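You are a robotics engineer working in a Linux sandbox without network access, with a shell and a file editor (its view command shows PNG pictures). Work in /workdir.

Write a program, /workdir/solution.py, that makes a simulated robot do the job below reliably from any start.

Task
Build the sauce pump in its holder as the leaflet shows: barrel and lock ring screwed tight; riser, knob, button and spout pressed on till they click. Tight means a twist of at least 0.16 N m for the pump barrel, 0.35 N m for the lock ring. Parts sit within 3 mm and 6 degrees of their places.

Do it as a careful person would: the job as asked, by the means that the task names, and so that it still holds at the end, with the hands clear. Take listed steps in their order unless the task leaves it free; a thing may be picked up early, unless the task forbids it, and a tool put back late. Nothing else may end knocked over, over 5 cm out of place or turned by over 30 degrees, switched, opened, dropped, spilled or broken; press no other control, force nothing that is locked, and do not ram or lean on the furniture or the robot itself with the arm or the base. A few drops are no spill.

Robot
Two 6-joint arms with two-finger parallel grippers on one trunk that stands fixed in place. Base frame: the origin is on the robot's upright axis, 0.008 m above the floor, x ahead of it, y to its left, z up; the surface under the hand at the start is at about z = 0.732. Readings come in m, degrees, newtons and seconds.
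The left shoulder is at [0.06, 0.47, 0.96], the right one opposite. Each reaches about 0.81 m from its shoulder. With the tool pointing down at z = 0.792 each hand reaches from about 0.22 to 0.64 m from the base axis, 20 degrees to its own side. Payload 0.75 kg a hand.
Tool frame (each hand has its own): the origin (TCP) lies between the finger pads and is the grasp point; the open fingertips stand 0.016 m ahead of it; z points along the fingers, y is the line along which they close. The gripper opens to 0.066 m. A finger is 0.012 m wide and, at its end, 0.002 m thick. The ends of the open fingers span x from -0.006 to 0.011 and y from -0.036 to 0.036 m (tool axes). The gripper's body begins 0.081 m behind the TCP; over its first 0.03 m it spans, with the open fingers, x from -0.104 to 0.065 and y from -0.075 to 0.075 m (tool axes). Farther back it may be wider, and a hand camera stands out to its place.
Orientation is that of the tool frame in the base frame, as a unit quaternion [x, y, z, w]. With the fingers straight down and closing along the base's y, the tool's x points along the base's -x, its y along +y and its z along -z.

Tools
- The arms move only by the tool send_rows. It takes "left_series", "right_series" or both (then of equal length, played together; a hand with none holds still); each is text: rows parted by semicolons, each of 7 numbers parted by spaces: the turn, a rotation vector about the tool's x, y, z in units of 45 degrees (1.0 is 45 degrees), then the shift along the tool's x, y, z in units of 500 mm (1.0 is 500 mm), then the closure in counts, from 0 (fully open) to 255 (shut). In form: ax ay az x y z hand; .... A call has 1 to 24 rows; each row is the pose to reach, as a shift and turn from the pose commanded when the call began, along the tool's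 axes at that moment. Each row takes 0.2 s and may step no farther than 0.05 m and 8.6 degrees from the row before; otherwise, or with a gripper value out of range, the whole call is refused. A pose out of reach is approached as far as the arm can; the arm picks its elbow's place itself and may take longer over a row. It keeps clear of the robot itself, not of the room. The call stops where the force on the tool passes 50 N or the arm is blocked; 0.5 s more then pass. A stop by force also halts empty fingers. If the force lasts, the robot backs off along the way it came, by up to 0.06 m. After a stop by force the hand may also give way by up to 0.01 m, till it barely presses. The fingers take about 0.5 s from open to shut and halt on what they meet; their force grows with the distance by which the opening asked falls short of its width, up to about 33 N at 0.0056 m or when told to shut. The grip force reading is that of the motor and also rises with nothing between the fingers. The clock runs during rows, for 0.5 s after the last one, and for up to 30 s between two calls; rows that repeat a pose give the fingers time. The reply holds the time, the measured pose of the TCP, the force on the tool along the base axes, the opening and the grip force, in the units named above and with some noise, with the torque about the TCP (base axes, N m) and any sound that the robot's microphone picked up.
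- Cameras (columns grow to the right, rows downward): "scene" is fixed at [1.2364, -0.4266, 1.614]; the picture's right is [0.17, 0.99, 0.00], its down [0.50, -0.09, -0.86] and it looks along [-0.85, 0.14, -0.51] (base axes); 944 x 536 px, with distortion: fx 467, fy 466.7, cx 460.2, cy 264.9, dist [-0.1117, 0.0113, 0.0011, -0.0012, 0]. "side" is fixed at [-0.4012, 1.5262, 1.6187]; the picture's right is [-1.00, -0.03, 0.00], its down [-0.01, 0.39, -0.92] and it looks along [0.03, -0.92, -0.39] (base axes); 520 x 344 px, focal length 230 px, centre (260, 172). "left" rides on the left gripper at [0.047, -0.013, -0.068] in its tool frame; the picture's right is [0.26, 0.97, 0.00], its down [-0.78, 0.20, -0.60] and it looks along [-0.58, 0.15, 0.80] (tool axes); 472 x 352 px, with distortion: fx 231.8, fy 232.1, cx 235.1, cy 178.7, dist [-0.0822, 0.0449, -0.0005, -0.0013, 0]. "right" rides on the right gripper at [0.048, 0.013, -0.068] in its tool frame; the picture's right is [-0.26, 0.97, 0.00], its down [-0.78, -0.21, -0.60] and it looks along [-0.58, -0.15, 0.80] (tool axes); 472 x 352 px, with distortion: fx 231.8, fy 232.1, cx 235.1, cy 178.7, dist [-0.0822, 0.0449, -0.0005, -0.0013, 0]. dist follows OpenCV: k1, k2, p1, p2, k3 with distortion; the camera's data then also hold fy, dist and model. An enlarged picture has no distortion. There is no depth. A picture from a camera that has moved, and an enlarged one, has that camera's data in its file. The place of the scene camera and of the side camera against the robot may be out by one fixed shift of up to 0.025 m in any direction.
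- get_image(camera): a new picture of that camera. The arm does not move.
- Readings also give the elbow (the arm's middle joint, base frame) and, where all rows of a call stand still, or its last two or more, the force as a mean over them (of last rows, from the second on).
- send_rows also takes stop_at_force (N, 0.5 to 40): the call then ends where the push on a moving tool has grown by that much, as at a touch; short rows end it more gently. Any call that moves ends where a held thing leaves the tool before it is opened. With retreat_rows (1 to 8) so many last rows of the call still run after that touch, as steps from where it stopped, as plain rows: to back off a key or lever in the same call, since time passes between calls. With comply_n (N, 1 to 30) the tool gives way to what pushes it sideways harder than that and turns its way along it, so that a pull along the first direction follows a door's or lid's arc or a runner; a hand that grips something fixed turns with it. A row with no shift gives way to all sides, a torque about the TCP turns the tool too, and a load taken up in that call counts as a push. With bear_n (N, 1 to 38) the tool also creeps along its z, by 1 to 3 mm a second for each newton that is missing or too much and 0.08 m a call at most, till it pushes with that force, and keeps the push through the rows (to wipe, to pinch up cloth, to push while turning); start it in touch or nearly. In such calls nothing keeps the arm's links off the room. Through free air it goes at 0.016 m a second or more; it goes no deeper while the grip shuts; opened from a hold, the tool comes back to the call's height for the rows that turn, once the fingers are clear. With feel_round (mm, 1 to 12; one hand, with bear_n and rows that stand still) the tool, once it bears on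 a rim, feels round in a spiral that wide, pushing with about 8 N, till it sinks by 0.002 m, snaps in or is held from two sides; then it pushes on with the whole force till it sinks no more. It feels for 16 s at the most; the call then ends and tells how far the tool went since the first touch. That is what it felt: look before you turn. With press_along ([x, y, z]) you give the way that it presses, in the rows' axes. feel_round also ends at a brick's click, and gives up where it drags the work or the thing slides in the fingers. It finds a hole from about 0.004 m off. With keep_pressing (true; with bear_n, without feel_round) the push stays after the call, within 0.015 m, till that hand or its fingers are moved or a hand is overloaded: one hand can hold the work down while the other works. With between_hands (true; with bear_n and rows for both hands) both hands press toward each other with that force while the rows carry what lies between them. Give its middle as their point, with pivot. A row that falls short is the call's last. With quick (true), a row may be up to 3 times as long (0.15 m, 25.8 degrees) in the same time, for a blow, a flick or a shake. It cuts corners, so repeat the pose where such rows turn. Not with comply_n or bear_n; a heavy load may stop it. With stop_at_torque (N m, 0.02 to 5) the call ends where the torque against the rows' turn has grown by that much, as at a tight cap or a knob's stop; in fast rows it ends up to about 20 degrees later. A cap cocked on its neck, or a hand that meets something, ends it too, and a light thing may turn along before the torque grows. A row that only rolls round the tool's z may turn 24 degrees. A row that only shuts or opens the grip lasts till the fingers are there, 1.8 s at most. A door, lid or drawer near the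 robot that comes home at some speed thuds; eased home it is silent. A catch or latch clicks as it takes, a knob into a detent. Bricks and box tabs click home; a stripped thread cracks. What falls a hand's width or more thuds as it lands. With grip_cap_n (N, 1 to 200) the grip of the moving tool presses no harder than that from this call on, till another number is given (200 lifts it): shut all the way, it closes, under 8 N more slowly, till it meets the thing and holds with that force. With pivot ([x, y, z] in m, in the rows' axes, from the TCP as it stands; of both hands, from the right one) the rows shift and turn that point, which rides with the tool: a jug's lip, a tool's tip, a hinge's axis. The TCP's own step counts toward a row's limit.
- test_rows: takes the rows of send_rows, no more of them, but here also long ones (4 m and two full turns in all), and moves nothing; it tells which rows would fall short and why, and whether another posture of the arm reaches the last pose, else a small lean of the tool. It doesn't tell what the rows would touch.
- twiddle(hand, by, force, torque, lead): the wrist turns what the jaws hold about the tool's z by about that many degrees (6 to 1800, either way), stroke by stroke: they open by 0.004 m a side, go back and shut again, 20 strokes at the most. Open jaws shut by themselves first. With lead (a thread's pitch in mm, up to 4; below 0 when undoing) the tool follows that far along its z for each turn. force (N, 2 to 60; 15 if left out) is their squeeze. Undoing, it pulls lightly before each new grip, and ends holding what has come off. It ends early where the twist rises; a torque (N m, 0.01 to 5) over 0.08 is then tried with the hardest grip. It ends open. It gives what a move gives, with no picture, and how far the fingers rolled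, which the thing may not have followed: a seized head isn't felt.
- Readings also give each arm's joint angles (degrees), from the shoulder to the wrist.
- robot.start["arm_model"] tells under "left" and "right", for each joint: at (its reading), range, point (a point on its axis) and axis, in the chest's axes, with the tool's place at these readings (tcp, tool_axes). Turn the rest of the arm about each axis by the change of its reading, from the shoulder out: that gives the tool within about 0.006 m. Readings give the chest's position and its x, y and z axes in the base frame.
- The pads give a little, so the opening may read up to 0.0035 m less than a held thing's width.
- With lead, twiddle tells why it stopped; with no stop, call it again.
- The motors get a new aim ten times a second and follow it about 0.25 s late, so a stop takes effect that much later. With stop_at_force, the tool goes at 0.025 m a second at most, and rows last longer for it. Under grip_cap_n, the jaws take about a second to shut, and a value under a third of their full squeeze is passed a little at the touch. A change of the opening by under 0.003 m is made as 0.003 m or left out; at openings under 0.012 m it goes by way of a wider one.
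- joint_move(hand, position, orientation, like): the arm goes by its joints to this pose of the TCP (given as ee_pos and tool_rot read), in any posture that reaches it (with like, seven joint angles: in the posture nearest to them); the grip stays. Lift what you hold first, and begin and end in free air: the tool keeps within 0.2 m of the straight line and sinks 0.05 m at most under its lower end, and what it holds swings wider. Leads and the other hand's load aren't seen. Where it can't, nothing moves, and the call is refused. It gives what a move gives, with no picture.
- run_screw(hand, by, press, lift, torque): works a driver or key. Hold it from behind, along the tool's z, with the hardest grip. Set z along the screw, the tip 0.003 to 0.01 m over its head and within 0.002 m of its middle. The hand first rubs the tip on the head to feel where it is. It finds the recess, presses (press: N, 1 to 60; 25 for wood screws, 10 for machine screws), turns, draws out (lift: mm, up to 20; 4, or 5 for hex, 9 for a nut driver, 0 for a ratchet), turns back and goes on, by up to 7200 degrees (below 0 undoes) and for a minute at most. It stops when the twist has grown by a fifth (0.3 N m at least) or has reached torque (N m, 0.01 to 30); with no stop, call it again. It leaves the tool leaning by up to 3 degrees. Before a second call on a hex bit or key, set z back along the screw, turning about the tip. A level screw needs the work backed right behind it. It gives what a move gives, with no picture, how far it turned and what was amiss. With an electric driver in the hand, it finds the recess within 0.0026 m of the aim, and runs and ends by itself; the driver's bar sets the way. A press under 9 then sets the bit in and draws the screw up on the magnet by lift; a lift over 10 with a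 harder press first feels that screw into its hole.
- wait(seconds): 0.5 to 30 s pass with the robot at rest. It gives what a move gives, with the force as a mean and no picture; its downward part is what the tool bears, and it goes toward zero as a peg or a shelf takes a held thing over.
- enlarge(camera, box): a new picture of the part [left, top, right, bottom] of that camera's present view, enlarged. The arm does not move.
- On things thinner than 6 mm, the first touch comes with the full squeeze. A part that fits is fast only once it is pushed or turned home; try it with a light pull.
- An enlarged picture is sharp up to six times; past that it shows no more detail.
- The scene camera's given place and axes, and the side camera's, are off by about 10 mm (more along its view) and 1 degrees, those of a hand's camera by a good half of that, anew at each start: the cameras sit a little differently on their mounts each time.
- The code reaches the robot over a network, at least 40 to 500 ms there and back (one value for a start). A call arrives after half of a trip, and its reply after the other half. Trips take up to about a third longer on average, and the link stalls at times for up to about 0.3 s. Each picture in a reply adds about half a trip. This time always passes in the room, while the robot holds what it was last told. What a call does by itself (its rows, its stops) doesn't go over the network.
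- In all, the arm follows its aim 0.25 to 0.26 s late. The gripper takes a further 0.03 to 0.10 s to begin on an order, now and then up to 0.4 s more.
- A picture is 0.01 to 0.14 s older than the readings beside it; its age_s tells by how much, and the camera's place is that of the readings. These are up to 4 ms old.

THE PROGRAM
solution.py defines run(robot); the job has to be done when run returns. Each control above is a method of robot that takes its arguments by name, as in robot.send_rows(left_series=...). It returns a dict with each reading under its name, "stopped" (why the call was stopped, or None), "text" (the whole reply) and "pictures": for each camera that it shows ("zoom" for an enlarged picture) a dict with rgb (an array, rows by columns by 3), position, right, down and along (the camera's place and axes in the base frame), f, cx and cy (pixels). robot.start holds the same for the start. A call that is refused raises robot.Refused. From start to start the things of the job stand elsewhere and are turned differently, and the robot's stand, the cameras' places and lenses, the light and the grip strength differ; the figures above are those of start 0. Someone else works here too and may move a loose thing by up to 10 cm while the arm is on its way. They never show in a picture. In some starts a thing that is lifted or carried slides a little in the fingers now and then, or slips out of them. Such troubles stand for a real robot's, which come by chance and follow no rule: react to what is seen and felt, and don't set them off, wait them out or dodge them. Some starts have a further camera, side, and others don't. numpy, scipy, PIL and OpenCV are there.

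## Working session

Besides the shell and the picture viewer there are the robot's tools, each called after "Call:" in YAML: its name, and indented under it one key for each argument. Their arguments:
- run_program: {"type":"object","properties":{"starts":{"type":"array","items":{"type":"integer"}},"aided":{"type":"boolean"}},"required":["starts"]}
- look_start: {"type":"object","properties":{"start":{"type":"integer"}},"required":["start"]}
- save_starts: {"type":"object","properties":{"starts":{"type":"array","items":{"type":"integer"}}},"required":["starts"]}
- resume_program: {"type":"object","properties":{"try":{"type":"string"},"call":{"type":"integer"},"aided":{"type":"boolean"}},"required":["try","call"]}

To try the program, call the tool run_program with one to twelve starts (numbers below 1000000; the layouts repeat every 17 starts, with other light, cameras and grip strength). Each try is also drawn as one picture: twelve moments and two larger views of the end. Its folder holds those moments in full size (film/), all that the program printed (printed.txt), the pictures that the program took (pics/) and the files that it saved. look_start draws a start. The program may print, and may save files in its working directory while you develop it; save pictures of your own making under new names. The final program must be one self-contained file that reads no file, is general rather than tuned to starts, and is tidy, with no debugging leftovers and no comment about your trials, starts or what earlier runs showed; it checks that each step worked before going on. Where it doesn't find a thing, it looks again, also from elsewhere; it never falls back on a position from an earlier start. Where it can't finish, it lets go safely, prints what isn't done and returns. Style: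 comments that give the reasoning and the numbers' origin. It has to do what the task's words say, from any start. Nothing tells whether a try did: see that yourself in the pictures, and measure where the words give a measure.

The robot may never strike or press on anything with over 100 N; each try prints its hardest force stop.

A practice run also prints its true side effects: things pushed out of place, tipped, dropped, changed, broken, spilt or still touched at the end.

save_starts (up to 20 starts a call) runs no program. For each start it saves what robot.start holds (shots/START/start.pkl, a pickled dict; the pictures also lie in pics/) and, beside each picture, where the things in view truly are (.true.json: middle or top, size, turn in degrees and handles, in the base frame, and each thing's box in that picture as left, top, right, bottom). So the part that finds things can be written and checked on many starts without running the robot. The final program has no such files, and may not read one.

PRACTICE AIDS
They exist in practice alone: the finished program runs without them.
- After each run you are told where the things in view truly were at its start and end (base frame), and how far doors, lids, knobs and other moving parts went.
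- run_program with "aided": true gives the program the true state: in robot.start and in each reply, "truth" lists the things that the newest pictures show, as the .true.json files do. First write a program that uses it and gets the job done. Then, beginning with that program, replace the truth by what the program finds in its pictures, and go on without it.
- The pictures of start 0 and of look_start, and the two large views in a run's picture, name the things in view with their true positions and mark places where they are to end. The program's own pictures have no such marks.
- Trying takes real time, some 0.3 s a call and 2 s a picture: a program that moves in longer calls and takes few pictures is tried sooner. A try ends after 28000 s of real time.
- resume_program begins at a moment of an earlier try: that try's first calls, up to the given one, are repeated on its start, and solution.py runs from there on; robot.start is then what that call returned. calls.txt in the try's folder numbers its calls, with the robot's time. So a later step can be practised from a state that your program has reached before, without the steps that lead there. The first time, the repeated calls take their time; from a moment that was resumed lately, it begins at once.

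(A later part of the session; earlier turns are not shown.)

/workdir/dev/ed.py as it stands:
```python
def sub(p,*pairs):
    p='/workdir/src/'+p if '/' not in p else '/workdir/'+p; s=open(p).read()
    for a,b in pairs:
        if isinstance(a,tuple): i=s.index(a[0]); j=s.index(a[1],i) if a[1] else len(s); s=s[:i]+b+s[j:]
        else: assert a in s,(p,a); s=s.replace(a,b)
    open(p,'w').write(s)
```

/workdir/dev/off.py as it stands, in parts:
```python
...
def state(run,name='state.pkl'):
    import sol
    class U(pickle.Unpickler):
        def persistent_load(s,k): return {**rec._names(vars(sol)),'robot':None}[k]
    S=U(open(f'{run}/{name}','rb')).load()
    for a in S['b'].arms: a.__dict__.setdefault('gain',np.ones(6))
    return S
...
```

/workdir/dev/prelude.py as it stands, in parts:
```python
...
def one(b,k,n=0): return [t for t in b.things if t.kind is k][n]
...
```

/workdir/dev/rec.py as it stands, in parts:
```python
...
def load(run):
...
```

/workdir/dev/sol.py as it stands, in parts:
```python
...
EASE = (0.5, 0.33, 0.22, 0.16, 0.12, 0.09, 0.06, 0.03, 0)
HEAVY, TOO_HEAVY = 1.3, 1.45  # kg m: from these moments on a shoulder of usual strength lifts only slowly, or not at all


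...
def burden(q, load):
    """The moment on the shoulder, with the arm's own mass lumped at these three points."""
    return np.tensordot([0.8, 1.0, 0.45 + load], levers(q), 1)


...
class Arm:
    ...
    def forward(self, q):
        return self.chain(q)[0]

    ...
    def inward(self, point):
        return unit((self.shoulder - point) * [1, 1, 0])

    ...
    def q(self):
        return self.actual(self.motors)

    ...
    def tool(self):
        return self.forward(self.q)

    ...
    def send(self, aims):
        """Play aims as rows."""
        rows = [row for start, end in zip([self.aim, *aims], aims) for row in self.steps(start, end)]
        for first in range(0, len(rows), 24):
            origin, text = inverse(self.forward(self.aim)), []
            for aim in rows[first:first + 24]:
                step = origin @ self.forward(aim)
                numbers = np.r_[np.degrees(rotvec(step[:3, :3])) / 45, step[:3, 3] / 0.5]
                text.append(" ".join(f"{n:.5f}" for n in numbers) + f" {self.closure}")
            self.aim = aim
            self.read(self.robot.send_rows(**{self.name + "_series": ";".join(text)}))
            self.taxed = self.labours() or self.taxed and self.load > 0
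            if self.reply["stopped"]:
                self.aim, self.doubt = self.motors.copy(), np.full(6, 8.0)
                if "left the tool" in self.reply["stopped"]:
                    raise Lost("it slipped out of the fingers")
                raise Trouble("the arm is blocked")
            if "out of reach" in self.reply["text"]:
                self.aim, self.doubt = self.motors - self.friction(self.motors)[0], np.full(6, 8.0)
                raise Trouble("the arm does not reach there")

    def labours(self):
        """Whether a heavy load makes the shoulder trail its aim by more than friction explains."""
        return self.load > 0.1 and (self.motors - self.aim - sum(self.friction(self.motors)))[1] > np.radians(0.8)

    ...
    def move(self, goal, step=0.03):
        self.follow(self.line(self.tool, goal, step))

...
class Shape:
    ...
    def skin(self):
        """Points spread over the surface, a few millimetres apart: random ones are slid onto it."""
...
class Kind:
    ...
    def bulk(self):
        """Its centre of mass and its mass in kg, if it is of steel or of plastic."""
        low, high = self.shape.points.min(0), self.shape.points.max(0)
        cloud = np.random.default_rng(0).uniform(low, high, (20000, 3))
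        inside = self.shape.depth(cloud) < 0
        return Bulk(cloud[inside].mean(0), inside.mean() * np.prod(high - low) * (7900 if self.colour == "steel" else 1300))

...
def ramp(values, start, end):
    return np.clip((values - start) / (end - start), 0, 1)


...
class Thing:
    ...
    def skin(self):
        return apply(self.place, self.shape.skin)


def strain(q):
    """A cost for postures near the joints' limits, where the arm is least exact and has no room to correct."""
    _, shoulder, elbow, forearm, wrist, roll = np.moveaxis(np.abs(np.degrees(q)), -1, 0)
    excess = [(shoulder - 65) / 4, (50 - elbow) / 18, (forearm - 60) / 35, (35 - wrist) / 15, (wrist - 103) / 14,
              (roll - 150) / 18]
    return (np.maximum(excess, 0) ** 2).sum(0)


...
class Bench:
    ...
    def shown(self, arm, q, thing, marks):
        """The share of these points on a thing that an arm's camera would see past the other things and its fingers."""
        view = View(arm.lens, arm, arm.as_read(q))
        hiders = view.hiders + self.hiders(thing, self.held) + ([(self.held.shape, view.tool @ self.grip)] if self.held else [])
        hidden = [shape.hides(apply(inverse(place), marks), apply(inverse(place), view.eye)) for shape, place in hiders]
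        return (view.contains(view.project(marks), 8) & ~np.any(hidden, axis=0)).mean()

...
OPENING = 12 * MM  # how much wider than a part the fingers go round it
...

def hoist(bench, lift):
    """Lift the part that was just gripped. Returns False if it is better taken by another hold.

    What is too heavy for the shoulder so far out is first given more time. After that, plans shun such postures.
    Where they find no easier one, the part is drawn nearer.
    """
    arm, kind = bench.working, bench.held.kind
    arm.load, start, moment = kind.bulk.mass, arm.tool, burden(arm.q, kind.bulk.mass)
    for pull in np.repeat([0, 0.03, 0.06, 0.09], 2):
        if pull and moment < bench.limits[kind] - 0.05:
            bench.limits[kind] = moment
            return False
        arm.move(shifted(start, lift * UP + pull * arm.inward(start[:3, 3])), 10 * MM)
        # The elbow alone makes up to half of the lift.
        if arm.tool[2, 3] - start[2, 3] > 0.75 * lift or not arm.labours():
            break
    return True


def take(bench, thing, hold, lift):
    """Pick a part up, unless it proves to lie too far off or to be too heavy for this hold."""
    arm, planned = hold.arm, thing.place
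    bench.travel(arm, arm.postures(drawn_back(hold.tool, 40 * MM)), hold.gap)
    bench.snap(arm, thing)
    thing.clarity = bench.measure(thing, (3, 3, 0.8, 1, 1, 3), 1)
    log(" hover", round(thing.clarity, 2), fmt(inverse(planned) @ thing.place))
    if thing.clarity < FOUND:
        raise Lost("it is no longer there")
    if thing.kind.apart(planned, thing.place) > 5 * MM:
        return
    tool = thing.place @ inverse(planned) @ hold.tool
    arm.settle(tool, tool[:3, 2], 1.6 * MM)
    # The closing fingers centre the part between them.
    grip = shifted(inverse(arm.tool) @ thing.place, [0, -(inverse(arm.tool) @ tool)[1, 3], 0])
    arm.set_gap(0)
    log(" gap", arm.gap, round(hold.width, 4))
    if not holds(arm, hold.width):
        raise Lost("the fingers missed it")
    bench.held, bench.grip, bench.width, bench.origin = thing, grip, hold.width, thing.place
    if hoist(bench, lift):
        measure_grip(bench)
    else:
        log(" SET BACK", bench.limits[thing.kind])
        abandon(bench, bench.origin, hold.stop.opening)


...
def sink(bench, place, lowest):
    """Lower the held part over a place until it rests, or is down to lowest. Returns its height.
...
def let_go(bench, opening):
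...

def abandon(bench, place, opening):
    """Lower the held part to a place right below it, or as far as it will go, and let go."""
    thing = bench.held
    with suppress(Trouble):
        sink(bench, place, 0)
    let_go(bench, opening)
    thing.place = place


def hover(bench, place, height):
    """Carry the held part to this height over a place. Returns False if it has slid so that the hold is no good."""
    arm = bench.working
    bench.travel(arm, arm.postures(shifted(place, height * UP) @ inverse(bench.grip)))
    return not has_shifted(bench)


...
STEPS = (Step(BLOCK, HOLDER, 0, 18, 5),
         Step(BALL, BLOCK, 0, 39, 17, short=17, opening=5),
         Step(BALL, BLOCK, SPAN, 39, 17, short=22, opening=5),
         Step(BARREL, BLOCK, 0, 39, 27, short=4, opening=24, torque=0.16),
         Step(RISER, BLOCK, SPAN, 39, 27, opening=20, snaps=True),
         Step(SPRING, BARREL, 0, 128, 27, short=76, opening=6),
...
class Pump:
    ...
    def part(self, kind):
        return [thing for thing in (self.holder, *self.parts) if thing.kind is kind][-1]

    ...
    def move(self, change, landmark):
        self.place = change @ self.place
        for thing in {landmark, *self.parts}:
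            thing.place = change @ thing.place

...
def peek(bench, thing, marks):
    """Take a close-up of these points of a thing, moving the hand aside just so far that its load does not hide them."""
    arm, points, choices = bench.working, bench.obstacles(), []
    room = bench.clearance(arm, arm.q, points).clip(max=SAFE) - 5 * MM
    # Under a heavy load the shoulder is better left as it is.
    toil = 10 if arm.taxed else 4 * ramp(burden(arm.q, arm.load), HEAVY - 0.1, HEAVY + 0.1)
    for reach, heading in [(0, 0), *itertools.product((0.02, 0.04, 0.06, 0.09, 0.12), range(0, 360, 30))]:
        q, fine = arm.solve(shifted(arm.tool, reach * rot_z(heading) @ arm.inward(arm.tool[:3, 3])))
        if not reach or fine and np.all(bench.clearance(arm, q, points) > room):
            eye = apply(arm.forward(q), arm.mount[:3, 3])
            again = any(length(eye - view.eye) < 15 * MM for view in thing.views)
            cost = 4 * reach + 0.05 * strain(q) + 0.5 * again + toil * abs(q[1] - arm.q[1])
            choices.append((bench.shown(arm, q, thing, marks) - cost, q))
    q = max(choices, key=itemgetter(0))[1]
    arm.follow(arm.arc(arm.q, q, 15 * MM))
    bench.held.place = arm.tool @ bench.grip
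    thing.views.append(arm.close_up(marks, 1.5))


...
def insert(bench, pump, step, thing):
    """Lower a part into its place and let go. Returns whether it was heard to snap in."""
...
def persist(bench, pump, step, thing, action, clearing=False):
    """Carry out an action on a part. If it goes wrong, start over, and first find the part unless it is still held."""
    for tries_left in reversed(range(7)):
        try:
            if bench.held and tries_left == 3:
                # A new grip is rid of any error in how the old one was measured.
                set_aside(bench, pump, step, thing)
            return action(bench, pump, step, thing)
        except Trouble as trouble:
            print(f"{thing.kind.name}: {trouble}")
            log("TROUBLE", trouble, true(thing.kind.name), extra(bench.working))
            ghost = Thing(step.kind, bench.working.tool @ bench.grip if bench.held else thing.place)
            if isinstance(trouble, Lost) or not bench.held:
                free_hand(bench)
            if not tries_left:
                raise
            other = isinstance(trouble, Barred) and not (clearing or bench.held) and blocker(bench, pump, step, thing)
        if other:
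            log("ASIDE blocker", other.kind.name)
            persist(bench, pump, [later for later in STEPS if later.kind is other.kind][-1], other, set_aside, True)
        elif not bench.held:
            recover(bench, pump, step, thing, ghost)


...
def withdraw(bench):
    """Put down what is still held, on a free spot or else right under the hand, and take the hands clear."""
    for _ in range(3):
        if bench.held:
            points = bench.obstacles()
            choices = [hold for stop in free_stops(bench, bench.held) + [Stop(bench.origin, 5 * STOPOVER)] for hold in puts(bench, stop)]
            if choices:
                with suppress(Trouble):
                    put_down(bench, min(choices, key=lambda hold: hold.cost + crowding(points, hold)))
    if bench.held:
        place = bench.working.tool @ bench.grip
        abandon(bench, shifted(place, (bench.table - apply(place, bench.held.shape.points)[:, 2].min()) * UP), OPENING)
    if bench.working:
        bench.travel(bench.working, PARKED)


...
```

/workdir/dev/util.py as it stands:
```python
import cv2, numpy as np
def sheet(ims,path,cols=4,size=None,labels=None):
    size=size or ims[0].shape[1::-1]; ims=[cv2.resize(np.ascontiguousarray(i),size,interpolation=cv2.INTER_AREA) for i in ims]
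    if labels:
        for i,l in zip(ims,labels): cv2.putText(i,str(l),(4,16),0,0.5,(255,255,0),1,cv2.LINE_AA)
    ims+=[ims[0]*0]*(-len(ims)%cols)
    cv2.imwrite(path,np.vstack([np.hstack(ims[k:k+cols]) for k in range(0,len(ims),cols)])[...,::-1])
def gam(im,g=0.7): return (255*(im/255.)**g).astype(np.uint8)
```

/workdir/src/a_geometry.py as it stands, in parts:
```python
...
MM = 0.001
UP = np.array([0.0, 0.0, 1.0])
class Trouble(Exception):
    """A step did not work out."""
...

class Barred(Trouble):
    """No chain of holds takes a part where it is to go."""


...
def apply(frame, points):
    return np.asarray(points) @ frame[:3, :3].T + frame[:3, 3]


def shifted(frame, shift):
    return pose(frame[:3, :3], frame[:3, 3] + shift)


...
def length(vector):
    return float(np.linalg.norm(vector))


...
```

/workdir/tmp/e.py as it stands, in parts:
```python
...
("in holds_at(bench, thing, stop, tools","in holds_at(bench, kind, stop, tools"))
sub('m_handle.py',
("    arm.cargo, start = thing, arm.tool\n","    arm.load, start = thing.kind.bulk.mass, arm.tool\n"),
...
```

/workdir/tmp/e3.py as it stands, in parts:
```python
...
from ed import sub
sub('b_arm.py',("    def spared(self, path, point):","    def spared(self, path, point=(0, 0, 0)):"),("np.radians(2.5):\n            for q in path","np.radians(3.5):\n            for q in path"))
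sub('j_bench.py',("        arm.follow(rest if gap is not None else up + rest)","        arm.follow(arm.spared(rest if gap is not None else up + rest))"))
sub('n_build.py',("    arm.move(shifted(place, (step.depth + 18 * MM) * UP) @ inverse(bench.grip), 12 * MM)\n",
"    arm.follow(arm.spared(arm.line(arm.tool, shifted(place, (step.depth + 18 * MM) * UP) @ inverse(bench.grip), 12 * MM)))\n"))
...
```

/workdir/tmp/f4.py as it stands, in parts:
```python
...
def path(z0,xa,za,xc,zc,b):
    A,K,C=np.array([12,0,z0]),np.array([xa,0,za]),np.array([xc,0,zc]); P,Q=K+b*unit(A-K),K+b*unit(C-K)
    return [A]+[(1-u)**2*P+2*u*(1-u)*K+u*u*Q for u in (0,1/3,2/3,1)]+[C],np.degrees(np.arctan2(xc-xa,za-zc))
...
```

```bash
cd /workdir && cat dev/replay.py; sed -n 1,60p dev/off.py; ls runs/068_start100; nproc; free -g
```

```text
"""dev/replay.py RUN call call ...: replays the run's own program on its log, saves the bench before the call after each as at<call>.pkl"""
import sys,time,re,os,builtins,pickle,cv2; sys.path.insert(0,'/workdir/dev')
import rec
class Done(BaseException): pass
class Fake(rec.Rec):
    class Refused(Exception): pass
    def __init__(s,p,first,last,hook):
        s.f=open(p+'/log.pkl','rb'); s.calls=-1; s.last=last; s.hook=hook; s.latest=[]; s.now=0
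        while s.calls<first: n,s.start=s.next(s.calls==first-1)
    def next(s,decode=True):
        n,k,r=pickle.load(s.f); s.calls+=1; s.latest=r.get('truth') or s.latest
        for pic in (r.get('pictures') or {}).values() if decode else (): pic['rgb']=cv2.imdecode(pic['rgb'],cv2.IMREAD_COLOR)
        return n,r
    def __getattr__(s,name):
        def f(**kw):
            s.hook(s.calls)
            if s.calls>=s.last: raise Done
            n,r=s.next(); assert n==name,(s.calls,n,name); return r
        return f
def replay(run,calls,patch=None,first=None):
    p='/workdir/runs/'+run; G={'__name__':'old'}; exec(open(p+'/solution.py').read(),G); builtins.LOG=lambda *a:None
    cps=[(int(m[1]),m[2]) for m in re.finditer(r'\[(\d+)\] checkpoint (\w+)',open(p+'/log.txt').read()) if int(m[1])<=(min(calls) if first is None else first)]
    def hook(n):
        if n in calls and not patch:
            for t in b.things:
                for v in t.views: v.__dict__.pop('edges',None)
            rec.save_state(dict(b=b,truth=R.latest,calls=n),f'{p}/at{n}.pkl',G)
    R=G['REC']=Fake(p,cps[-1][0] if cps else 0,max(calls),hook)
    if patch: patch(G,R)
    try:
        if cps: b=rec.load_state(f'{p}/{cps[-1][1]}.pkl',G,R)['b']; k=0 if cps[-1][1]=='stock' else int(cps[-1][1][1:])+1
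        else: b=G['Bench'](R); G['take_stock'](b); k=0
        if not hasattr(b,'pump'): b.pump=G['Pump'](b)
        for s in G['STEPS'][k:]: G['carry_out'](b,b.pump,s)
    except Done: pass
    except Exception as e: print(run,'replay ended',R.calls,repr(e))
if __name__=='__main__': replay(sys.argv[1],[int(a) for a in sys.argv[2:]])
"""offline: arms and views of a logged survey"""
import sys,pickle,os,glob,json,time; sys.path.insert(0,'/workdir/dev')
from sol import *
from util import *
import rec
def raw(run):
    L=rec.load(run)
    class R: start=L[0][2]
    arms={n:Arm(R,n) for n in('left','right')}; views=[]
    for n,kw,r in L[1:]:
        if n=='send_rows':
            for a in arms.values(): a.read(r)
        if n=='get_image' and len(views)<32:
            a=arms[kw['camera']]; v=View(r['pictures'][a.name],a); v.before=a.motors.copy(); v.age=r['pictures'][a.name].get('age_s'); v.truth=r.get('truth',[]); views.append(v)
    return list(arms.values()),views,L
def survey(run):
    arms,views,L=raw(run); c=run+'/cal.pkl'
    if not os.path.exists(c):
        t,m=calibrate(arms,views,0.738); pickle.dump((t,[(a.offset,a.mount) for a in arms]),open(c,'wb'))
    t,cal=pickle.load(open(c,'rb'))
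    for a,(o,m) in zip(arms,cal): a.offset,a.mount=o,m
    for v in views: v.locate()
    truth={}
    for v in views:
        for x in v.truth: 
            if not any(n==x['name'] and length(np.array(c)-x['centre'])<.012 for n,c in truth): truth[(x['name'],tuple(x['centre']))]=x
    return arms,views,t,list(truth.values())
def chart(run,views,t):
    f=run+'/chart.pkl'
    if not os.path.exists(f):
        d=Chart(views,t,(.18,-.75),(.86,.72)); d.views=None; del d.edges; pickle.dump(d,open(f,'wb'))
    c=pickle.load(open(f,'rb')); c.views=views; return c
def state(run,name='state.pkl'):
    import sol
    class U(pickle.Unpickler):
        def persistent_load(s,k): return {**rec._names(vars(sol)),'robot':None}[k]
    S=U(open(f'{run}/{name}','rb')).load()
    for a in S['b'].arms: a.__dict__.setdefault('gain',np.ones(6))
    return S
def overlay(v,things,hiders=(),scale=1,g=0.7,cols=((0,255,255),(255,0,255),(255,255,0))):
    im=cv2.resize(gam(v.rgb,g),None,fx=scale,fy=scale,interpolation=cv2.INTER_CUBIC)
    for (sh,P),c in zip(things,cols*9):
        for p in Sighting(v,sh,P,[np.eye(4)],hiders).pixels: cv2.circle(im,tuple(np.round(((p+0.5)*scale-0.5)*8).astype(int)),8,c,-1,cv2.LINE_AA,3)
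    return im
def fits(run):
    import sol
    class U(pickle.Unpickler):
        def persistent_load(s,k): return {**rec._names(vars(sol)),'robot':None}[k]
    return U(open(f'/workdir/runs/{run}/fits.pkl','rb')).load()
calls.txt
film
film.png
log.pkl
log.txt
pics
printed.txt
s0.pkl
s1.pkl
s2.pkl
solution.py
stock.pkl
2
               total        used        free      shared  buff/cache   available
Mem:               3           0           3           0           0           3
Swap:              0           0           0
```

```bash
cd /workdir && export OMP_NUM_THREADS=1; for s in 100 149 175 182 38; do echo $s $(awk '/STEP 3/{f=1} f&&/ mouth /{print prev; exit} {prev=$0}' runs/068_start$s/log.txt | cut -c1-30); done
```

```text
100 [221] in hand 0.54 [-0.01 -0.
149 [233] in hand 0.47 [-0.09 0.
175 [259] in hand 0.42 [ 0.22 -0.
182 [226] in hand 0.46 [0.1 0.07
38 [278] in hand 0.46 [-0.13 -0.
```

```bash
cd /workdir && export OMP_NUM_THREADS=1; cp -r src tmp/src_068; cat > tmp/e069.py <<'EOF'
import sys; sys.path.insert(0,'/workdir/dev')
from ed import sub
sub('a_geometry.py',('''class Barred(Trouble):''','''class Stalled(Trouble):
    """A shoulder is too weak for its load."""


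class Barred(Trouble):'''))
sub('b_arm.py',
('''HEAVY, TOO_HEAVY = 1.3, 1.45  # kg m: from these moments on a shoulder of usual strength lifts only slowly, or not at all
''','''# Moments in kg m. Even a weak shoulder lifts the first; one of usual strength lifts the second slowly, and the third not at all.
LIGHT, HEAVY, TOO_HEAVY = 1.2, 1.3, 1.45
'''),
('''            self.taxed = self.labours() or self.taxed and self.load > 0
''','''            trails = self.labours()
            self.taxed = trails or self.taxed and self.load > 0
'''),
('''                raise Trouble("the arm is blocked")''','''                raise Stalled("the shoulder does not lift it") if trails else Trouble("the arm is blocked")'''))
sub('m_handle.py',
(('def hoist(bench, lift):','def take('),'''def note_stall(bench):
    """Make plans shun postures that are as hard on the shoulder as this one. Returns whether that changes them much."""
    kind, arm = bench.held.kind, bench.working
    before, bench.limits[kind] = bench.limits[kind], np.clip(burden(arm.q, arm.load), LIGHT, bench.limits[kind])
    return bench.limits[kind] < before - 0.05


def hoist(bench, lift):
    """Lift the part that was just gripped. Returns False if it is better taken by another hold.

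    What is too heavy for the shoulder so far out is first given more time. Where the plans have found no easier
    posture, it is drawn nearer.
    """
    arm = bench.working
    arm.load, start = bench.held.kind.bulk.mass, arm.tool
    for pull in np.repeat([0, 0.03, 0.06, 0.09], 2):
        if pull and note_stall(bench):
            return False
        arm.move(shifted(start, lift * UP + pull * arm.inward(start[:3, 3])), 10 * MM)
        # The elbow alone makes up to half of the lift.
        if arm.tool[2, 3] - start[2, 3] > 0.65 * lift or not arm.labours():
            break
    return True


'''),
('''        abandon(bench, bench.origin, hold.stop.opening)''','''        abandon(bench, hold.stop.opening, bench.origin)'''),
(('def abandon(','def hover('),'''def abandon(bench, opening, place=None):
    """Lower the held part to a place right below it, or else to the table, as far as it will go, and let go."""
    arm, thing = bench.working, bench.held
    if place is None:
        place = arm.tool @ bench.grip
        place = shifted(place, (bench.table - apply(place, thing.shape.points)[:, 2].min()) * UP)
    # On the way down there is no need to spare the shoulder.
    arm.taxed = False
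    with suppress(Trouble):
        sink(bench, place, 0)
    let_go(bench, opening)
    if length((thing.place - place)[:3, 3]) < 6 * MM:
        thing.place = place


'''))
sub('n_build.py',
('''    # Under a heavy load the shoulder is better left as it is.
    toil = 10 if arm.taxed else 4 * ramp(burden(arm.q, arm.load), HEAVY - 0.1, HEAVY + 0.1)
''','''    # Under a heavy load the shoulder is better left as it is. From farther out it might not lift the load back.
    moment = burden(arm.q, arm.load)
    toil = 10 if arm.taxed else 4 * ramp(moment, LIGHT - 0.05, HEAVY + 0.05)
'''),
('''            cost = 4 * reach + 0.05 * strain(q) + 0.5 * again + toil * abs(q[1] - arm.q[1])
''','''            cost = 4 * reach + 0.05 * strain(q) + 0.5 * again
            cost += toil * abs(q[1] - arm.q[1]) + 12 * max(burden(q, arm.load) - max(moment, LIGHT), 0)
'''),
('''    for tries_left in reversed(range(7)):
        try:
            if bench.held and tries_left == 3:''','''    stalls = 0
    for tries_left in reversed(range(10)):
        try:
            if bench.held and tries_left % 4 == 2:'''),
('''            ghost = Thing(step.kind, bench.working.tool @ bench.grip if bench.held else thing.place)
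''','''            if isinstance(trouble, Stalled) and bench.held:
                note_stall(bench)
                stalls += 1
                if stalls % 3 == 0:
                    abandon(bench, OPENING)
            ghost = Thing(step.kind, bench.working.tool @ bench.grip if bench.held else thing.place)
'''),
('''        place = bench.working.tool @ bench.grip
        abandon(bench, shifted(place, (bench.table - apply(place, bench.held.shape.points)[:, 2].min()) * UP), OPENING)
''','''        abandon(bench, OPENING)
'''))
EOF
python3 tmp/e069.py; (for a in "100 221" "149 233" "175 259"; do set -- $a; python3 dev/replay.py 068_start$1 $2; done) & (for a in "182 226" "38 278"; do set -- $a; python3 dev/replay.py 068_start$1 $2; done); wait; dev/go.sh; cat dev/sol.py; ls runs/068_*/at*.pkl
```

```text
faults:
import itertools
from collections import namedtuple
from contextlib import suppress
from copy import copy
from functools import cache, cached_property
from heapq import heappop, heappush
from operator import itemgetter

import cv2
import numpy as np
from scipy.spatial import ConvexHull, cKDTree
from scipy.spatial.distance import cdist
from scipy.spatial.transform import Rotation

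# Lengths are in metres and poses are 4 x 4 matrices in the base frame, unless a name says otherwise.
MM = 0.001
UP = np.array([0.0, 0.0, 1.0])


class Trouble(Exception):
    """A step did not work out."""


class Lost(Trouble):
    """A part is not where it was thought to be."""


class Stalled(Trouble):
    """A shoulder is too weak for its load."""


class Barred(Trouble):
    """No chain of holds takes a part where it is to go."""


# ---------------------------------------------------------------- geometry

def rot(vector):
    return cv2.Rodrigues(np.asarray(vector, float))[0]


def rotvec(matrix):
    return Rotation.from_matrix(matrix).as_rotvec()


def rot_y(degrees):
    return rot([0, np.radians(degrees), 0])


def rot_z(degrees):
    return rot([0, 0, np.radians(degrees)])


def pose(rotation=np.eye(3), position=(0, 0, 0)):
    result = np.eye(4)
    result[:3, :3], result[:3, 3] = rotation, position
    return result


def inverse(frame):
    return pose(frame[:3, :3].T, -frame[:3, :3].T @ frame[:3, 3])


def apply(frame, points):
    return np.asarray(points) @ frame[:3, :3].T + frame[:3, 3]


def shifted(frame, shift):
    return pose(frame[:3, :3], frame[:3, 3] + shift)


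def turned(frame, rotation, about):
    return pose(rotation @ frame[:3, :3], about + rotation @ (frame[:3, 3] - about))


def drawn_back(tool, by):
    return tool @ pose(position=[0, 0, -by])


def unit(vectors):
    return vectors / np.maximum(np.linalg.norm(vectors, axis=-1, keepdims=True), 1e-12)


def length(vector):
    return float(np.linalg.norm(vector))


def angle_between(a, b):
    return float(np.degrees(np.arctan2(length(np.cross(a, b)), np.dot(a, b))))


def bearing(vector):
    return float(np.degrees(np.arctan2(vector[1], vector[0])))


def wrap(degrees):
    return (degrees + 180) % 360 - 180


def between(start, end, share):
    turn = rotvec(start[:3, :3].T @ end[:3, :3])
    return pose(start[:3, :3] @ rot(turn * share), start[:3, 3] + share * (end[:3, 3] - start[:3, 3]))


def distance(a, b):
    """Metres and degrees between two poses."""
    return length(a[:3, 3] - b[:3, 3]), np.degrees(length(rotvec(a[:3, :3].T @ b[:3, :3])))


def tool_pose(position, heading, lean, roll=0):
    """Fingers pointing down, then leant so that their tips point toward the heading."""
    return pose(rot_z(heading) @ rot_y(-lean) @ np.diag([-1.0, 1.0, -1.0]) @ rot_z(roll), position)


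# ---------------------------------------------------------------- arms

# Link lengths and joint ranges as in robot.start["arm_model"], whose third joint is a dummy.
JOINTS = [0, 1, 3, 4, 5, 6]
UPPER_ARM = np.array([0.06, 0.0, 0.30])
FOREARM, HAND = 0.30, 0.1997
# The ranges are narrowed to stay clear of the stretched elbow and the straight wrist.
LOWEST = np.radians([-120, -70, 24, -110, 10, -173])
HIGHEST = np.radians([120, 69.7, 165, 110, 122, 173])
FULL_GAP = 0.066
STIFFNESS = np.array([150, 290, 370, 80, 135, 18])  # N m a radian, measured against the fixed holder
EASE = (0.5, 0.33, 0.22, 0.16, 0.12, 0.09, 0.06, 0.03, 0)
# Moments in kg m. Even a weak shoulder lifts the first; one of usual strength lifts the second slowly, and the third not at all.
LIGHT, HEAVY, TOO_HEAVY = 1.2, 1.3, 1.45


def levers(q):
    """How far out from the shoulder the elbow, the wrist and the TCP are."""
    _, shoulder, elbow, forearm, wrist, _ = np.moveaxis(q, -1, 0)
    out, up = np.sin(shoulder + elbow), np.cos(shoulder + elbow)
    return np.cumsum([UPPER_ARM[0] * np.cos(shoulder) + UPPER_ARM[2] * np.sin(shoulder), FOREARM * out,
                      HAND * (np.cos(wrist) * out + np.sin(wrist) * np.cos(forearm) * up)], axis=0)


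def burden(q, load):
    """The moment on the shoulder, with the arm's own mass lumped at these three points."""
    return np.tensordot([0.8, 1.0, 0.45 + load], levers(q), 1)


def dragged(run):
    """The signed share of its drag that each joint has built up in turning so far one way. A bending elbow takes longest."""
    return np.clip(run / np.radians([0.15, 0.15, 1.5 if run[2] < 0 else 0.3, 0.15, 0.15, 0.15]), -1, 1)


class Arm:
    """One arm. Poses and joints given to it are true ones: its calibration turns them into the motors' terms."""

    def __init__(self, robot, name):
        self.robot, self.name = robot, name
        self.side = 1 if name == "left" else -1
        self.shoulder = np.array([0.06, 0.47 * self.side, 0.96])
        self.gain, self.offset = np.ones(6), np.zeros(6)
        self.closure = self.snaps = self.load = 0
        self.taxed = False  # whether the shoulder has been at its limit with the present load
        self.read(robot.start)
        self.aim, self.doubt, self.stickiness = self.motors.copy(), np.full(6, 8.0), np.ones(6)
        self.given_mount = inverse(self.forward(self.motors)) @ given_place(robot.start["pictures"][name])
        self.mount = self.given_mount
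        self.lens = robot.start["pictures"][name]

    def chain(self, q):
        """The tool's pose, and a point on each joint's axis and its direction. The left arm mirrors the right."""
        s = -self.side
        r = rot([0, 0, s * q[0]])
        axes = [s * UP, r[:, 1], r[:, 1]]
        r = r @ rot([0, q[1], 0])
        elbow = self.shoulder + r @ UPPER_ARM
        r = r @ rot([0, q[2] - np.pi / 2, 0])
        wrist = elbow + FOREARM * r[:, 0]
        axes.append(s * r[:, 0])
        r = r @ rot([s * q[3], 0, 0])
        axes.append(r[:, 1])
        r = r @ rot([0, q[4], 0])
        axes.append(s * r[:, 0])
        r = r @ rot([s * q[5], 0, 0])
        tool = pose(np.column_stack([-r[:, 2], r[:, 1], r[:, 0]]), wrist + HAND * r[:, 0])
        return tool, np.array([self.shoulder, self.shoulder, elbow, wrist, wrist, wrist]), np.array(axes)

    def forward(self, q):
        return self.chain(q)[0]

    def solve(self, tools):
        """Joints (elbow up, wrist bent down) for one pose or a stack of them, and whether the arm can take them."""
        tools = np.asarray(tools)
        reach = tools[..., :3, 3] - HAND * tools[..., :3, 2] - self.shoulder
        heading = np.arctan2(reach[..., 1], reach[..., 0])
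        out, span = np.hypot(reach[..., 0], reach[..., 1]), np.linalg.norm(reach, axis=-1)
        upper, crank = length(UPPER_ARM), np.arctan2(UPPER_ARM[0], UPPER_ARM[2])
        bend = np.arccos(np.clip((span ** 2 - upper ** 2 - FOREARM ** 2) / (2 * upper * FOREARM), -1, 1))
        rise = np.arctan2(FOREARM * np.sin(bend), upper + FOREARM * np.cos(bend))
        q1, q2 = np.arctan2(out, reach[..., 2]) - rise - crank, bend + crank
        pitch = q1 + q2 - np.pi / 2
        along = np.stack([np.cos(heading) * np.cos(pitch), np.sin(heading) * np.cos(pitch), -np.sin(pitch)], -1)
        across = np.stack([-np.sin(heading), np.cos(heading), 0 * heading], -1)
        normal = np.cross(along, across)
        x, y, z = (tools[..., :3, k] for k in range(3))
        q3 = np.arctan2((z * across).sum(-1), -(z * normal).sum(-1))
        q4 = np.arccos(np.clip((z * along).sum(-1), -1, 1))
        q5 = np.arctan2((y * along).sum(-1), -(x * along).sum(-1))
        s = -self.side
        q = np.stack([s * heading, q1, q2, s * q3, q4, s * q5], -1)
        return q, self.clear_of_body(tools) & (self.overshoot(q) < 0)

    def clear_of_body(self, tools):
        """The robot keeps the hands this far from the platform that it stands on, and from the shoulder's post."""
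        x, y, z = np.moveaxis(tools[..., :3, :3] @ HAND_CORNERS.T + tools[..., :3, 3:], -2, 0)
        return (((x > 0.21) | (z > 0.845)) & (np.hypot(x - self.shoulder[0], y - self.shoulder[1]) > 0.1)).all(-1)

    def overshoot(self, q):
        """How far a posture lies beyond the joints' ranges."""
        return np.maximum(self.actual(LOWEST) - q, q - self.actual(HIGHEST)).max(-1)

    def reaches(self, tools):
        return bool(np.all(self.solve(tools)[1]))

    def postures(self, tools):
        """Joints for poses that were planned to be in range, and may since have shifted a little."""
        q = self.solve(tools)[0]
        if np.any(self.overshoot(q) > np.radians(5)):
            raise Trouble("the arm does not reach there")
        return q

    def inward(self, point):
        return unit((self.shoulder - point) * [1, 1, 0])

    def actual(self, motors):
        return motors * self.gain + self.offset

    def as_read(self, q):
        return (np.asarray(q) - self.offset) / self.gain

    @property
    def q(self):
        return self.actual(self.motors)

    @property
    def tool(self):
        return self.forward(self.q)

    def read(self, reply):
        """Take in a reply. The joints read to 0.1 degrees only, so the TCP's place (0.1 mm) sharpens them."""
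        self.reply = reply
        coarse = np.radians(np.array(reply[self.name + "_joint angles"])[JOINTS])
        tool, points, axes = self.chain(coarse)
        lever = np.cross(axes, tool[:3, 3] - points).T
        miss = np.array(reply[self.name + "_ee_pos"]) - tool[:3, 3]
        self.motors = coarse + lever.T @ np.linalg.solve(lever @ lever.T + 0.02 * np.eye(3), miss)
        self.gap = reply[self.name + "_finger_gap"]
        self.force = np.array(reply[self.name + "_ft_force"])
        self.moment = np.array(reply[self.name + "_moment"])
        self.snaps += any(sound in str(reply.get("heard")) for sound in ("snap", "click"))

    def friction(self, q):
        """How far each joint sags beyond its aim, and how far friction makes it drag behind.

        Measured on both arms. The shoulder's figures grow with the wrist's distance and with the load.
        """
        reach = levers(q) @ [0, 1, 1.05 * self.load]
        return (np.radians([0, 2.4 * reach + 0.13, 0.4 + 0.55 * self.load, 0, 0, 0]),
                np.radians([0.16, 1.2 * reach + 0.52, 0.35, 0.17, 0.2, 0.2]) * self.stickiness)

    def steps(self, start, end):
        """Aims from start to end, halved until each is within what a row may step."""
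        shift, turn = distance(self.forward(start), self.forward(end))
        if shift < 0.048 and turn < 8.3:
            return [end]
        return self.steps(start, (start + end) / 2) + self.steps((start + end) / 2, end)

    def send(self, aims):
        """Play aims as rows."""
        rows = [row for start, end in zip([self.aim, *aims], aims) for row in self.steps(start, end)]
        for first in range(0, len(rows), 24):
            origin, text = inverse(self.forward(self.aim)), []
            for aim in rows[first:first + 24]:
                step = origin @ self.forward(aim)
                numbers = np.r_[np.degrees(rotvec(step[:3, :3])) / 45, step[:3, 3] / 0.5]
                text.append(" ".join(f"{n:.5f}" for n in numbers) + f" {self.closure}")
            self.aim = aim
            self.read(self.robot.send_rows(**{self.name + "_series": ";".join(text)}))
            trails = self.labours()
            self.taxed = trails or self.taxed and self.load > 0
            if self.reply["stopped"]:
                self.aim, self.doubt = self.motors.copy(), np.full(6, 8.0)
                if "left the tool" in self.reply["stopped"]:
                    raise Lost("it slipped out of the fingers")
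                raise Stalled("the shoulder does not lift it") if trails else Trouble("the arm is blocked")
            if "out of reach" in self.reply["text"]:
                self.aim, self.doubt = self.motors - self.friction(self.motors)[0], np.full(6, 8.0)
                raise Trouble("the arm does not reach there")

    def labours(self):
        """Whether a heavy load makes the shoulder trail its aim by more than friction explains."""
        return self.load > 0.1 and (self.motors - self.aim - sum(self.friction(self.motors)))[1] > np.radians(0.8)

    def spared(self, path, point=(0, 0, 0)):
        """The path with the other joints making a taxed shoulder's small moves. The tool tilts a little about a point for it."""
        path = np.array(path)
        if self.taxed and np.abs(path[:, 1] - self.q[1]).max() < np.radians(3.5):
            for q in path:
                tool, joints, axes = self.chain(q)
                effects = np.hstack([np.cross(axes, apply(tool, point) - joints), 0.01 * axes])
                others = np.linalg.lstsq(np.delete(effects, 1, 0).T, effects[1], rcond=None)[0]
                q += np.insert(others, 1, -1) * (q[1] - self.q[1])
        return path

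    def lead(self, path):
        """Aims that take the joints through postures against their friction, and how far each last turns one way."""
        aims, last, run = [], self.motors, np.zeros(6)
        for q in self.as_read(path):
            sag, drag = self.friction(q)
            step = np.where(np.abs(q - last) > np.radians(0.03), q - last, 0)
            last, run = last + step, np.where(step * run < 0, 0, run) + step
            aims.append(q - sag + drag * dragged(run))
        return aims, run

    def paced(self, path):
        """The path in steps that the shoulder keeps up with; if it falls far behind, the robot stops as if blocked."""
        result = [self.q]
        for q in path:
            pace = np.radians(0.15 if self.taxed else max(18 * (HEAVY - burden(q, self.load)), 0.35))
            result.extend(np.linspace(result[-1], q, int(max(result[-1][1] - q[1], 0) / pace) + 2)[1:])
        return result[1:]

    def follow(self, path, ease=False):
        """Go through postures in free air."""
        path = self.paced(path)
        aims, run = self.lead(path)
        step = path[-1] - (path[-2] if len(path) > 1 else self.q)
        # Ending in tiny steps halves the scatter. After a fast end the wrist needs a little longer to arrive.
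        tail = EASE if ease else [0] * int(min(1 + np.degrees(np.abs(step).max()) / 2, 3))
        self.send(aims[:-1] + [aims[-1] - share * step for share in tail])
        if not self.labours():
            self.learn(dragged(run), np.abs(np.degrees(run)) > ([0.6, 0.04, 0.04, 0.6, 0.6, 0.6] if ease else 0.6))

    def bear(self, tools, force, point=(0, 0, 0)):
        """Go through poses in touch with the work, pushing a point of the tool down.

        Each joint is wound up by its own share of the load. Aiming lower instead would also push the work sideways.
        """
        path = self.spared(self.postures(tools), point)
        aims = self.lead(path)[0]
        for aim, q in zip(aims, path):
            tool, joints, axes = self.chain(q)
            torques = -force * np.cross(axes, apply(tool, point) - joints)[:, 2]
            if force:
                sag, drag = self.friction(q)
                aim[1] = self.as_read(q)[1] - sag[1] + drag[1]
            aim += torques / STIFFNESS
< truncated lines 354-2437 >
... = bench.working
    arm.snaps = 0
    try:
        # Heights are known to 2 mm or so. Apart from the button's, no rim is under 7 mm above a part's place.
        # What is let drop the last part of its way has but one rim to pass.
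        lowest, home = (1 * MM, 0.6 * step.depth) if step.short > step.thread else (-4 * MM, min(4.5 * MM, 0.6 * step.depth))
        if step.depth:
            place = feed(bench, place, lowest, home, step.rubbing)
        if step.hangs:
            stir(bench, place)
        elif height_over(bench, place) > max(2 * MM, step.rubbing) and not arm.snaps:
            check_grip(bench)
        if step.snaps:
            snap_home(bench, place)
    except Lost:
        raise
    except Trouble:
        trace()
        # A part that grips the rod is left there, as it would draw the piston out.
        if not arm.snaps and height_over(bench, place) > step.rubbing and draw_out(bench, place, step.depth):
            raise
    log(" release", true(thing.kind.name))
    let_go(bench, step.opening)
    return arm.snaps > 0


def shows_in_place(bench, pump, step, thing):
    """Look whether a part that was let go has come to its place: from where the hand is, then from elsewhere.

    A slight tilt shows only from the side. So does the piston, whose head looks like the barrel's bore from above.
    """
    expected = thing.kind.like(shifted(pump.place @ step.seat, step.thread * UP))
    hanging = [expected @ pose(rot_y(-step.hangs), 2 * MM * UP)] if step.hangs else []
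    for slant in (55, 45) if hanging or step.kind is PISTON else (None, 5, 35):
        thing.place = expected
        if slant:
            bench.look(thing, slant)
        else:
            bench.snap(bench.working, thing)
        share = bench.measure(thing, (1.5, 1.5, 1.5, 2, 2, 2), 1 + len(hanging), hanging)
        log(" after", round(share, 2), fmt(inverse(expected) @ thing.place), true(thing.kind.name))
        if share > max(FOUND, 0.6 * thing.clarity) and step.holds(pump, thing):
            return True
    return False


def longest_stroke(bench, thing):
    """The arm and its poses, 4 degrees apart, that turn a mounted part farthest clockwise.

    An upright hand only rolls its wrist. Where the arms are too short for that, a leaning hand circles the part.
    """
    points, centre, best = bench.obstacles(thing), apply(thing.place, TURNING_HEIGHT[thing.kind] * UP), (0, None, None)
    for arm, lean, roll in itertools.product(bench.arms, range(0, 41, 5), (0, 180)):
        tools = drawn_back(np.array([tool_pose(centre, -heading, lean, roll) for heading in range(0, 720, 4)]), PAD_Z)
        q, fine = arm.solve([tools, drawn_back(tools, 22 * MM)])
        good = fine.all(0) & (strain(q).max(0) < 1.2)
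        good[1:] &= np.abs(np.diff(q[0], axis=0)).max(1) < 0.3
        for run in np.split(np.arange(len(tools)), np.nonzero(~good)[0]):
            run = run[1:73]
            merit = len(run) * np.exp(-lean / 30 - strain(q[0, run]).sum() / (len(run) + 1))
            if merit > best[0] and all(elbow_room(points, tool, FULL_GAP, FULL_GAP) > 0 for tool in tools[run[::4]]):
                best = merit, arm, tools[run]
    if best[1] is None:
        raise Trouble("no hand can turn it")
    return best[1:]


def turn(arm, first, span, left, torque, force):
    """Turn the gripped part by up to span degrees. Returns how far it went, whether it is tight and whether the pads slid.

    The twist is read between short calls, as a stop on torque misses a thread that is tight from the outset.
    The calls get shorter still when few degrees of the thread are left.
    """
    # The joints' friction shows in the reading, the more so the more the hand leans.
    friction = 0.12 + 0.12 * length(first[:2, 2])
    start, width, angle, firm, miss = shifted(first, (arm.tool[2, 3] - first[2, 3]) * UP), arm.gap, 0, 0, np.zeros(3)
    arm.bear([start] * 2, force)
    while angle < span and firm < 2 and abs(arm.gap - width) < 2 * MM and length(miss) < 4.5 * MM:
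        step = 1 if arm.moment[2] > friction + 0.13 else np.clip(left - angle - 20, 4, 32)
        angles = np.linspace(angle, min(angle + step, span), int(step / 4) + 2)[1:]
        tools = [shifted(turned(start, rot_z(-each), apply(start, PAD_Z * UP)), -PITCH * each / 360 * UP) for each in angles]
        arm.bear(tools, force)
        angle, miss = angles[-1], (arm.tool - tools[-1])[:3, 3]
        firm = firm + 1 if arm.moment[2] > torque + friction + 0.12 else 0
        _tr.append(f"{angle:.0f}:{arm.moment[2]:.2f}/{arm.force[2]:.0f}/{distance(arm.tool, tools[-1])[1]:.1f}/{distance(arm.tool, tools[-1])[0] / MM:.1f}{extra(arm)}")
    trace()
    arm.bear([arm.tool] * 2, 0)
    return angle, firm >= 2, miss[2] < -3.5 * MM


def screw(bench, pump, step, thing):
    """Turn a part that stands on its thread until it is tight, stroke by stroke."""
    arm, tools = longest_stroke(bench, thing)
    log(" stroke", arm.name, len(tools) * 4, "lean", round(angle_between(tools[0][:3, 2], -UP)), np.degrees(arm.solve(tools[[0, -1]])[0]).round().tolist())
    begun, force, higher, skip = thing.place, HOLD_DOWN, 0, 0
    left = 360 * (begun - pump.place @ step.seat)[2, 3] / PITCH
    bench.travel(arm, arm.postures(drawn_back(tools[0], 45 * MM)), FULL_GAP)
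    locate_part(bench, pump, thing)
    while True:
        first = shifted(tools[skip], (thing.place - begun)[:3, 3] + higher * UP)
        arm.settle(first, first[:3, 2], 1.5 * MM)
        arm.set_gap(0)
        angle, tight, slid = turn(arm, first, 4 * (len(tools) - skip - 1), 0 if higher else left, step.torque, force)
        left -= angle
        thing.place = shifted(pump.place @ step.seat, PITCH * max(left, 0) / 360 * UP)
        # Slippery pads need their hold for the twist. A thread may take up to a turn to catch.
        force, done = max(force - 4 * slid, 4), tight or left < -400
        if tight and left > EARLY and higher < 4 * MM:
            # The fingertips may have rubbed on what is below.
            done, higher = False, higher + 2.5 * MM
        arm.set_gap(FULL_GAP)
        arm.move(drawn_back(arm.tool, (45 if done else 22) * MM), 8 * MM)
        if done:
            break
        # The pads get little hold across the corners of a twelve-sided collar, so a short stroke is not begun alike again.
        end, skip = skip + int(angle / 4), (skip + 3) % min(8, len(tools)) if angle < 30 else 0
        arm.follow(arm.postures(drawn_back(tools[[*range(end, skip, -2), skip]], 22 * MM)))
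    log(" tight", tight, left, force, true(thing.kind.name))
    if not tight:
        print(f"The {thing.kind.name} was turned until the fingers slipped, but the full twist was not felt.")
    elif left > EARLY:
        print(f"The {thing.kind.name} is tight {left:.0f} degrees before the end of its thread, so it may sit high.")


def in_the_way(bench, pump, ghost, thing):
    """Whether a part lies where these points of the pump will be, or will be hard to take once they are there."""
    away = cKDTree(ghost).query(thing.skin)[0].min()
    # The fingers that set the valve block down come to just above the holder's wall, which a ball hardly tops.
    if away < (6 if thing.kind is BALL else 25) * MM or away > 0.25:
        return away < 0.25
    choices, points = sorted(picks(bench, thing), key=itemgetter(0)), bench.obstacles(thing)

    def easiest(*clouds, best=np.inf):
        for hold in choices:
            if hold.cost < best:
                best = min(best, hold.cost + sum(crowding(cloud, hold) for cloud in clouds))
        return best

    if easiest(points) == np.inf:
        points = bench.obstacles(*pump.loose(bench, *PARTS))
    limit = easiest(points) + STOPOVER
    return limit <= easiest(points, ghost, best=limit) < np.inf


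def blocker(bench, pump, step, thing):
    """A loose part near this one or near its goal, without which there would be a way; or None."""
    goal, others = step.goal(pump), [other for other in pump.loose(bench, *PARTS) if other is not thing]
    for other in sorted(others, key=lambda other: cdist(other.skin, [thing.middle, goal.place[:3, 3]]).min())[:5]:
        bench.things.remove(other)
        first = cheapest_chain(bench, thing, goal, free_stops(bench, thing), False)[1]
        bench.things.append(other)
        if first:
            return other
    return None


def find_on_pump(bench, pump, step):
    """A part that sits anywhere on its way into the pump, or None."""
    for height in np.arange(step.thread, step.short + step.depth + 10 * MM, 20 * MM):
        merit, thing = examine(bench, step.kind, [shifted(pump.place @ step.seat, (height + more * MM) * UP) for more in (0, -7, 7)])
        if merit > FOUND:
            return thing
    return None


def recover(bench, pump, step, thing, ghost):
    """Find a part that got lost, on its way from where it was last seen to where its ghost is."""
    bench.things.remove(thing)
    if length((ghost.middle - apply(pump.place @ step.seat, thing.shape.middle))[:2]) < 20 * MM:
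        bench.ghosts = [ghost]
        found = find_on_pump(bench, pump, step)
    else:
        merit, found = examine(bench, thing.kind, [thing.place]) if sunk(bench, thing.kind, thing.place) > -15 * MM else (0, None)
        found = merit > 1.3 * FOUND and found
    found = found or find_again(bench, step.kind, thing.middle, ghost.middle)
    thing.place, thing.views, bench.ghosts = found.place, found.views, []
    bench.things.append(thing)
    log("found", thing.middle, true(thing.kind.name))


def persist(bench, pump, step, thing, action, clearing=False):
    """Carry out an action on a part. If it goes wrong, start over, and first find the part unless it is still held."""
    stalls = 0
    for tries_left in reversed(range(10)):
        try:
            if bench.held and tries_left % 4 == 2:
                # A new grip is rid of any error in how the old one was measured.
                set_aside(bench, pump, step, thing)
            return action(bench, pump, step, thing)
        except Trouble as trouble:
            print(f"{thing.kind.name}: {trouble}")
            log("TROUBLE", trouble, true(thing.kind.name), extra(bench.working))
            if isinstance(trouble, Stalled) and bench.held:
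                note_stall(bench)
                stalls += 1
                if stalls % 3 == 0:
                    abandon(bench, OPENING)
            ghost = Thing(step.kind, bench.working.tool @ bench.grip if bench.held else thing.place)
            if isinstance(trouble, Lost) or not bench.held:
                free_hand(bench)
            if not tries_left:
                raise
            other = isinstance(trouble, Barred) and not (clearing or bench.held) and blocker(bench, pump, step, thing)
        if other:
            log("ASIDE blocker", other.kind.name)
            persist(bench, pump, [later for later in STEPS if later.kind is other.kind][-1], other, set_aside, True)
        elif not bench.held:
            recover(bench, pump, step, thing, ghost)


def set_aside(bench, pump, step, thing):
    bring(bench, thing, step.goal(pump), aside=True)


def set_in(bench, pump, step, thing):
    """Get a part to its place. Returns whether it was heard to snap in."""
    if not bench.held and step.holds(pump, thing):
        return False
    snapped = insert(bench, pump, step, thing)
    if not shows_in_place(bench, pump, step, thing):
        if not snapped:
            raise Lost("it does not show at its place")
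        # Pulling it off would lift the whole pump.
        print(f"The {thing.kind.name} has clicked, but does not show quite at its place.")
    return snapped


def fasten(bench, pump, step, thing):
    """Screw or press on a part that is in place. It is not taken off again, as the valve block would come along."""
    thing.place = shifted(pump.place @ step.seat, step.thread * UP)
    for tries_left in reversed(range(3)):
        try:
            return screw(bench, pump, step, thing) if step.torque else press(bench, pump, thing)
        except Trouble as trouble:
            print(f"{thing.kind.name}: {trouble}")
            log("TROUBLE", trouble, true(thing.kind.name), extra(bench.working))
            free_hand(bench)
            if not tries_left:
                raise
        check_pump(bench, pump)


def check_pump(bench, pump):
    """Look whether the valve block still sits in its holder."""
    block = pump.part(BLOCK)
    bench.look(block, 45)
    place, share = fit(block.shape, block.place, block.views[-1:], (2, 2, 1, 1, 1, 1), hiders=bench.hiders(block))
    if share < FOUND or BLOCK.apart(place, block.place) > 6 * MM:
        raise Trouble("the valve block has left its holder")


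def carry_out(bench, pump, step):
    """One step of the leaflet, after moving the later parts that it would cover up."""
    if step.kind in (BLOCK, BARREL, RISER, LID):
        ghost = apply(pump.place @ step.seat, step.kind.shape.skin)
        for later in STEPS[STEPS.index(step) + 1:]:
            for thing in pump.loose(bench, later.kind):
                if in_the_way(bench, pump, ghost, thing):
                    log("ASIDE", thing.kind.name)
                    persist(bench, pump, later, thing, set_aside)
    if not pump.loose(bench, step.kind):
        bench.things.append(find_again(bench, step.kind))
    thing = pump.loose(bench, step.kind)[0]
    snapped = persist(bench, pump, step, thing, set_in)
    if step.torque or step.snaps and not snapped:
        fasten(bench, pump, step, thing)
    thing.place = pump.place @ step.seat
    pump.parts.append(thing)


def withdraw(bench):
    """Put down what is still held, on a free spot or else right under the hand, and take the hands clear."""
    for _ in range(3):
        if bench.held:
            points = bench.obstacles()
            choices = [hold for stop in free_stops(bench, bench.held) + [Stop(bench.origin, 5 * STOPOVER)] for hold in puts(bench, stop)]
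            if choices:
                with suppress(Trouble):
                    put_down(bench, min(choices, key=lambda hold: hold.cost + crowding(points, hold)))
    if bench.held:
        abandon(bench, OPENING)
    if bench.working:
        bench.travel(bench.working, PARKED)


def run(robot):
    bench, steps = Bench(robot), list(STEPS)
    try:
        take_stock(bench)
        pump = Pump(bench)
        while steps:
            carry_out(bench, pump, steps[0])
            del steps[0]
    except Exception as trouble:
        # Whatever has ended the work, the hands still have to let go.
        print(f"Stopped: {trouble}. Not done:", ", ".join(step.kind.name for step in steps))
    try:
        withdraw(bench)
    except (Trouble, robot.Refused) as trouble:
        print(f"The hands are not back at rest: {trouble}")


import builtins
def log(*a): getattr(builtins,"LOG",print)(*a)
runs/068_start100/at221.pkl
runs/068_start149/at233.pkl
runs/068_start175/at259.pkl
runs/068_start182/at226.pkl
runs/068_start38/at278.pkl
```

```bash
cd /workdir && export OMP_NUM_THREADS=1; cat > tmp/pk2.py <<'EOF'
import sys; sys.path.insert(0,'/workdir/dev')
from off import *
import sol
class Got(Exception): pass
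for run,c in (('100',221),('149',233),('175',259),('182',226),('38',278)):
    b=state(f'runs/068_start{run}',f'at{c}.pkl')['b']; arm=b.working; pump=b.pump; step=STEPS[3]
    landmark, mouth = pump.part(step.landmark), apply(pump.place @ step.seat, (step.short + step.depth) * UP)
    away = np.linalg.norm((landmark.skin - mouth) * [1, 1, 3], axis=1)
    marks, landmark.views = landmark.skin[away < away.min() + 15 * MM], []
    marks=marks[::len(marks) // 40 + 1]
    def fol(path): raise Got(path[-1])
    arm.follow=fol
    try: peek(b,landmark,marks)
    except Got as g:
        q=g.args[0]; d=(arm.forward(q)-arm.tool)[:3,3]
        print(run,'burden %.2f>%.2f'%(burden(arm.q,arm.load),burden(q,arm.load)),'dq',np.degrees(q-arm.q).round(),'d',(d*1e3).round(),'shown %.2f>%.2f'%(b.shown(arm,arm.q,landmark,marks),b.shown(arm,q,landmark,marks)))
EOF
python3 tmp/pk2.py 2>&1 | tail
```

```text
100 burden 1.25>1.25 dq [ 0. -0.  0. -0. -0.  0.] d [-0. -0.  0.] shown 0.25>0.25
149 burden 1.26>1.26 dq [ 0. -0.  0.  0. -0. -0.] d [-0.  0.  0.] shown 0.33>0.33
175 burden 1.24>1.24 dq [-0. -0.  0.  0.  0.  0.] d [ 0. -0.  0.] shown 0.03>0.03
182 burden 1.26>1.26 dq [ 0. -0.  0. -0.  0.  0.] d [ 0. -0. -0.] shown 0.65>0.65
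38 burden 1.29>1.19 dq [-13.  -7.  13.   9.   4. -19.] d [  41. -113.    0.] shown 0.00>0.93
```

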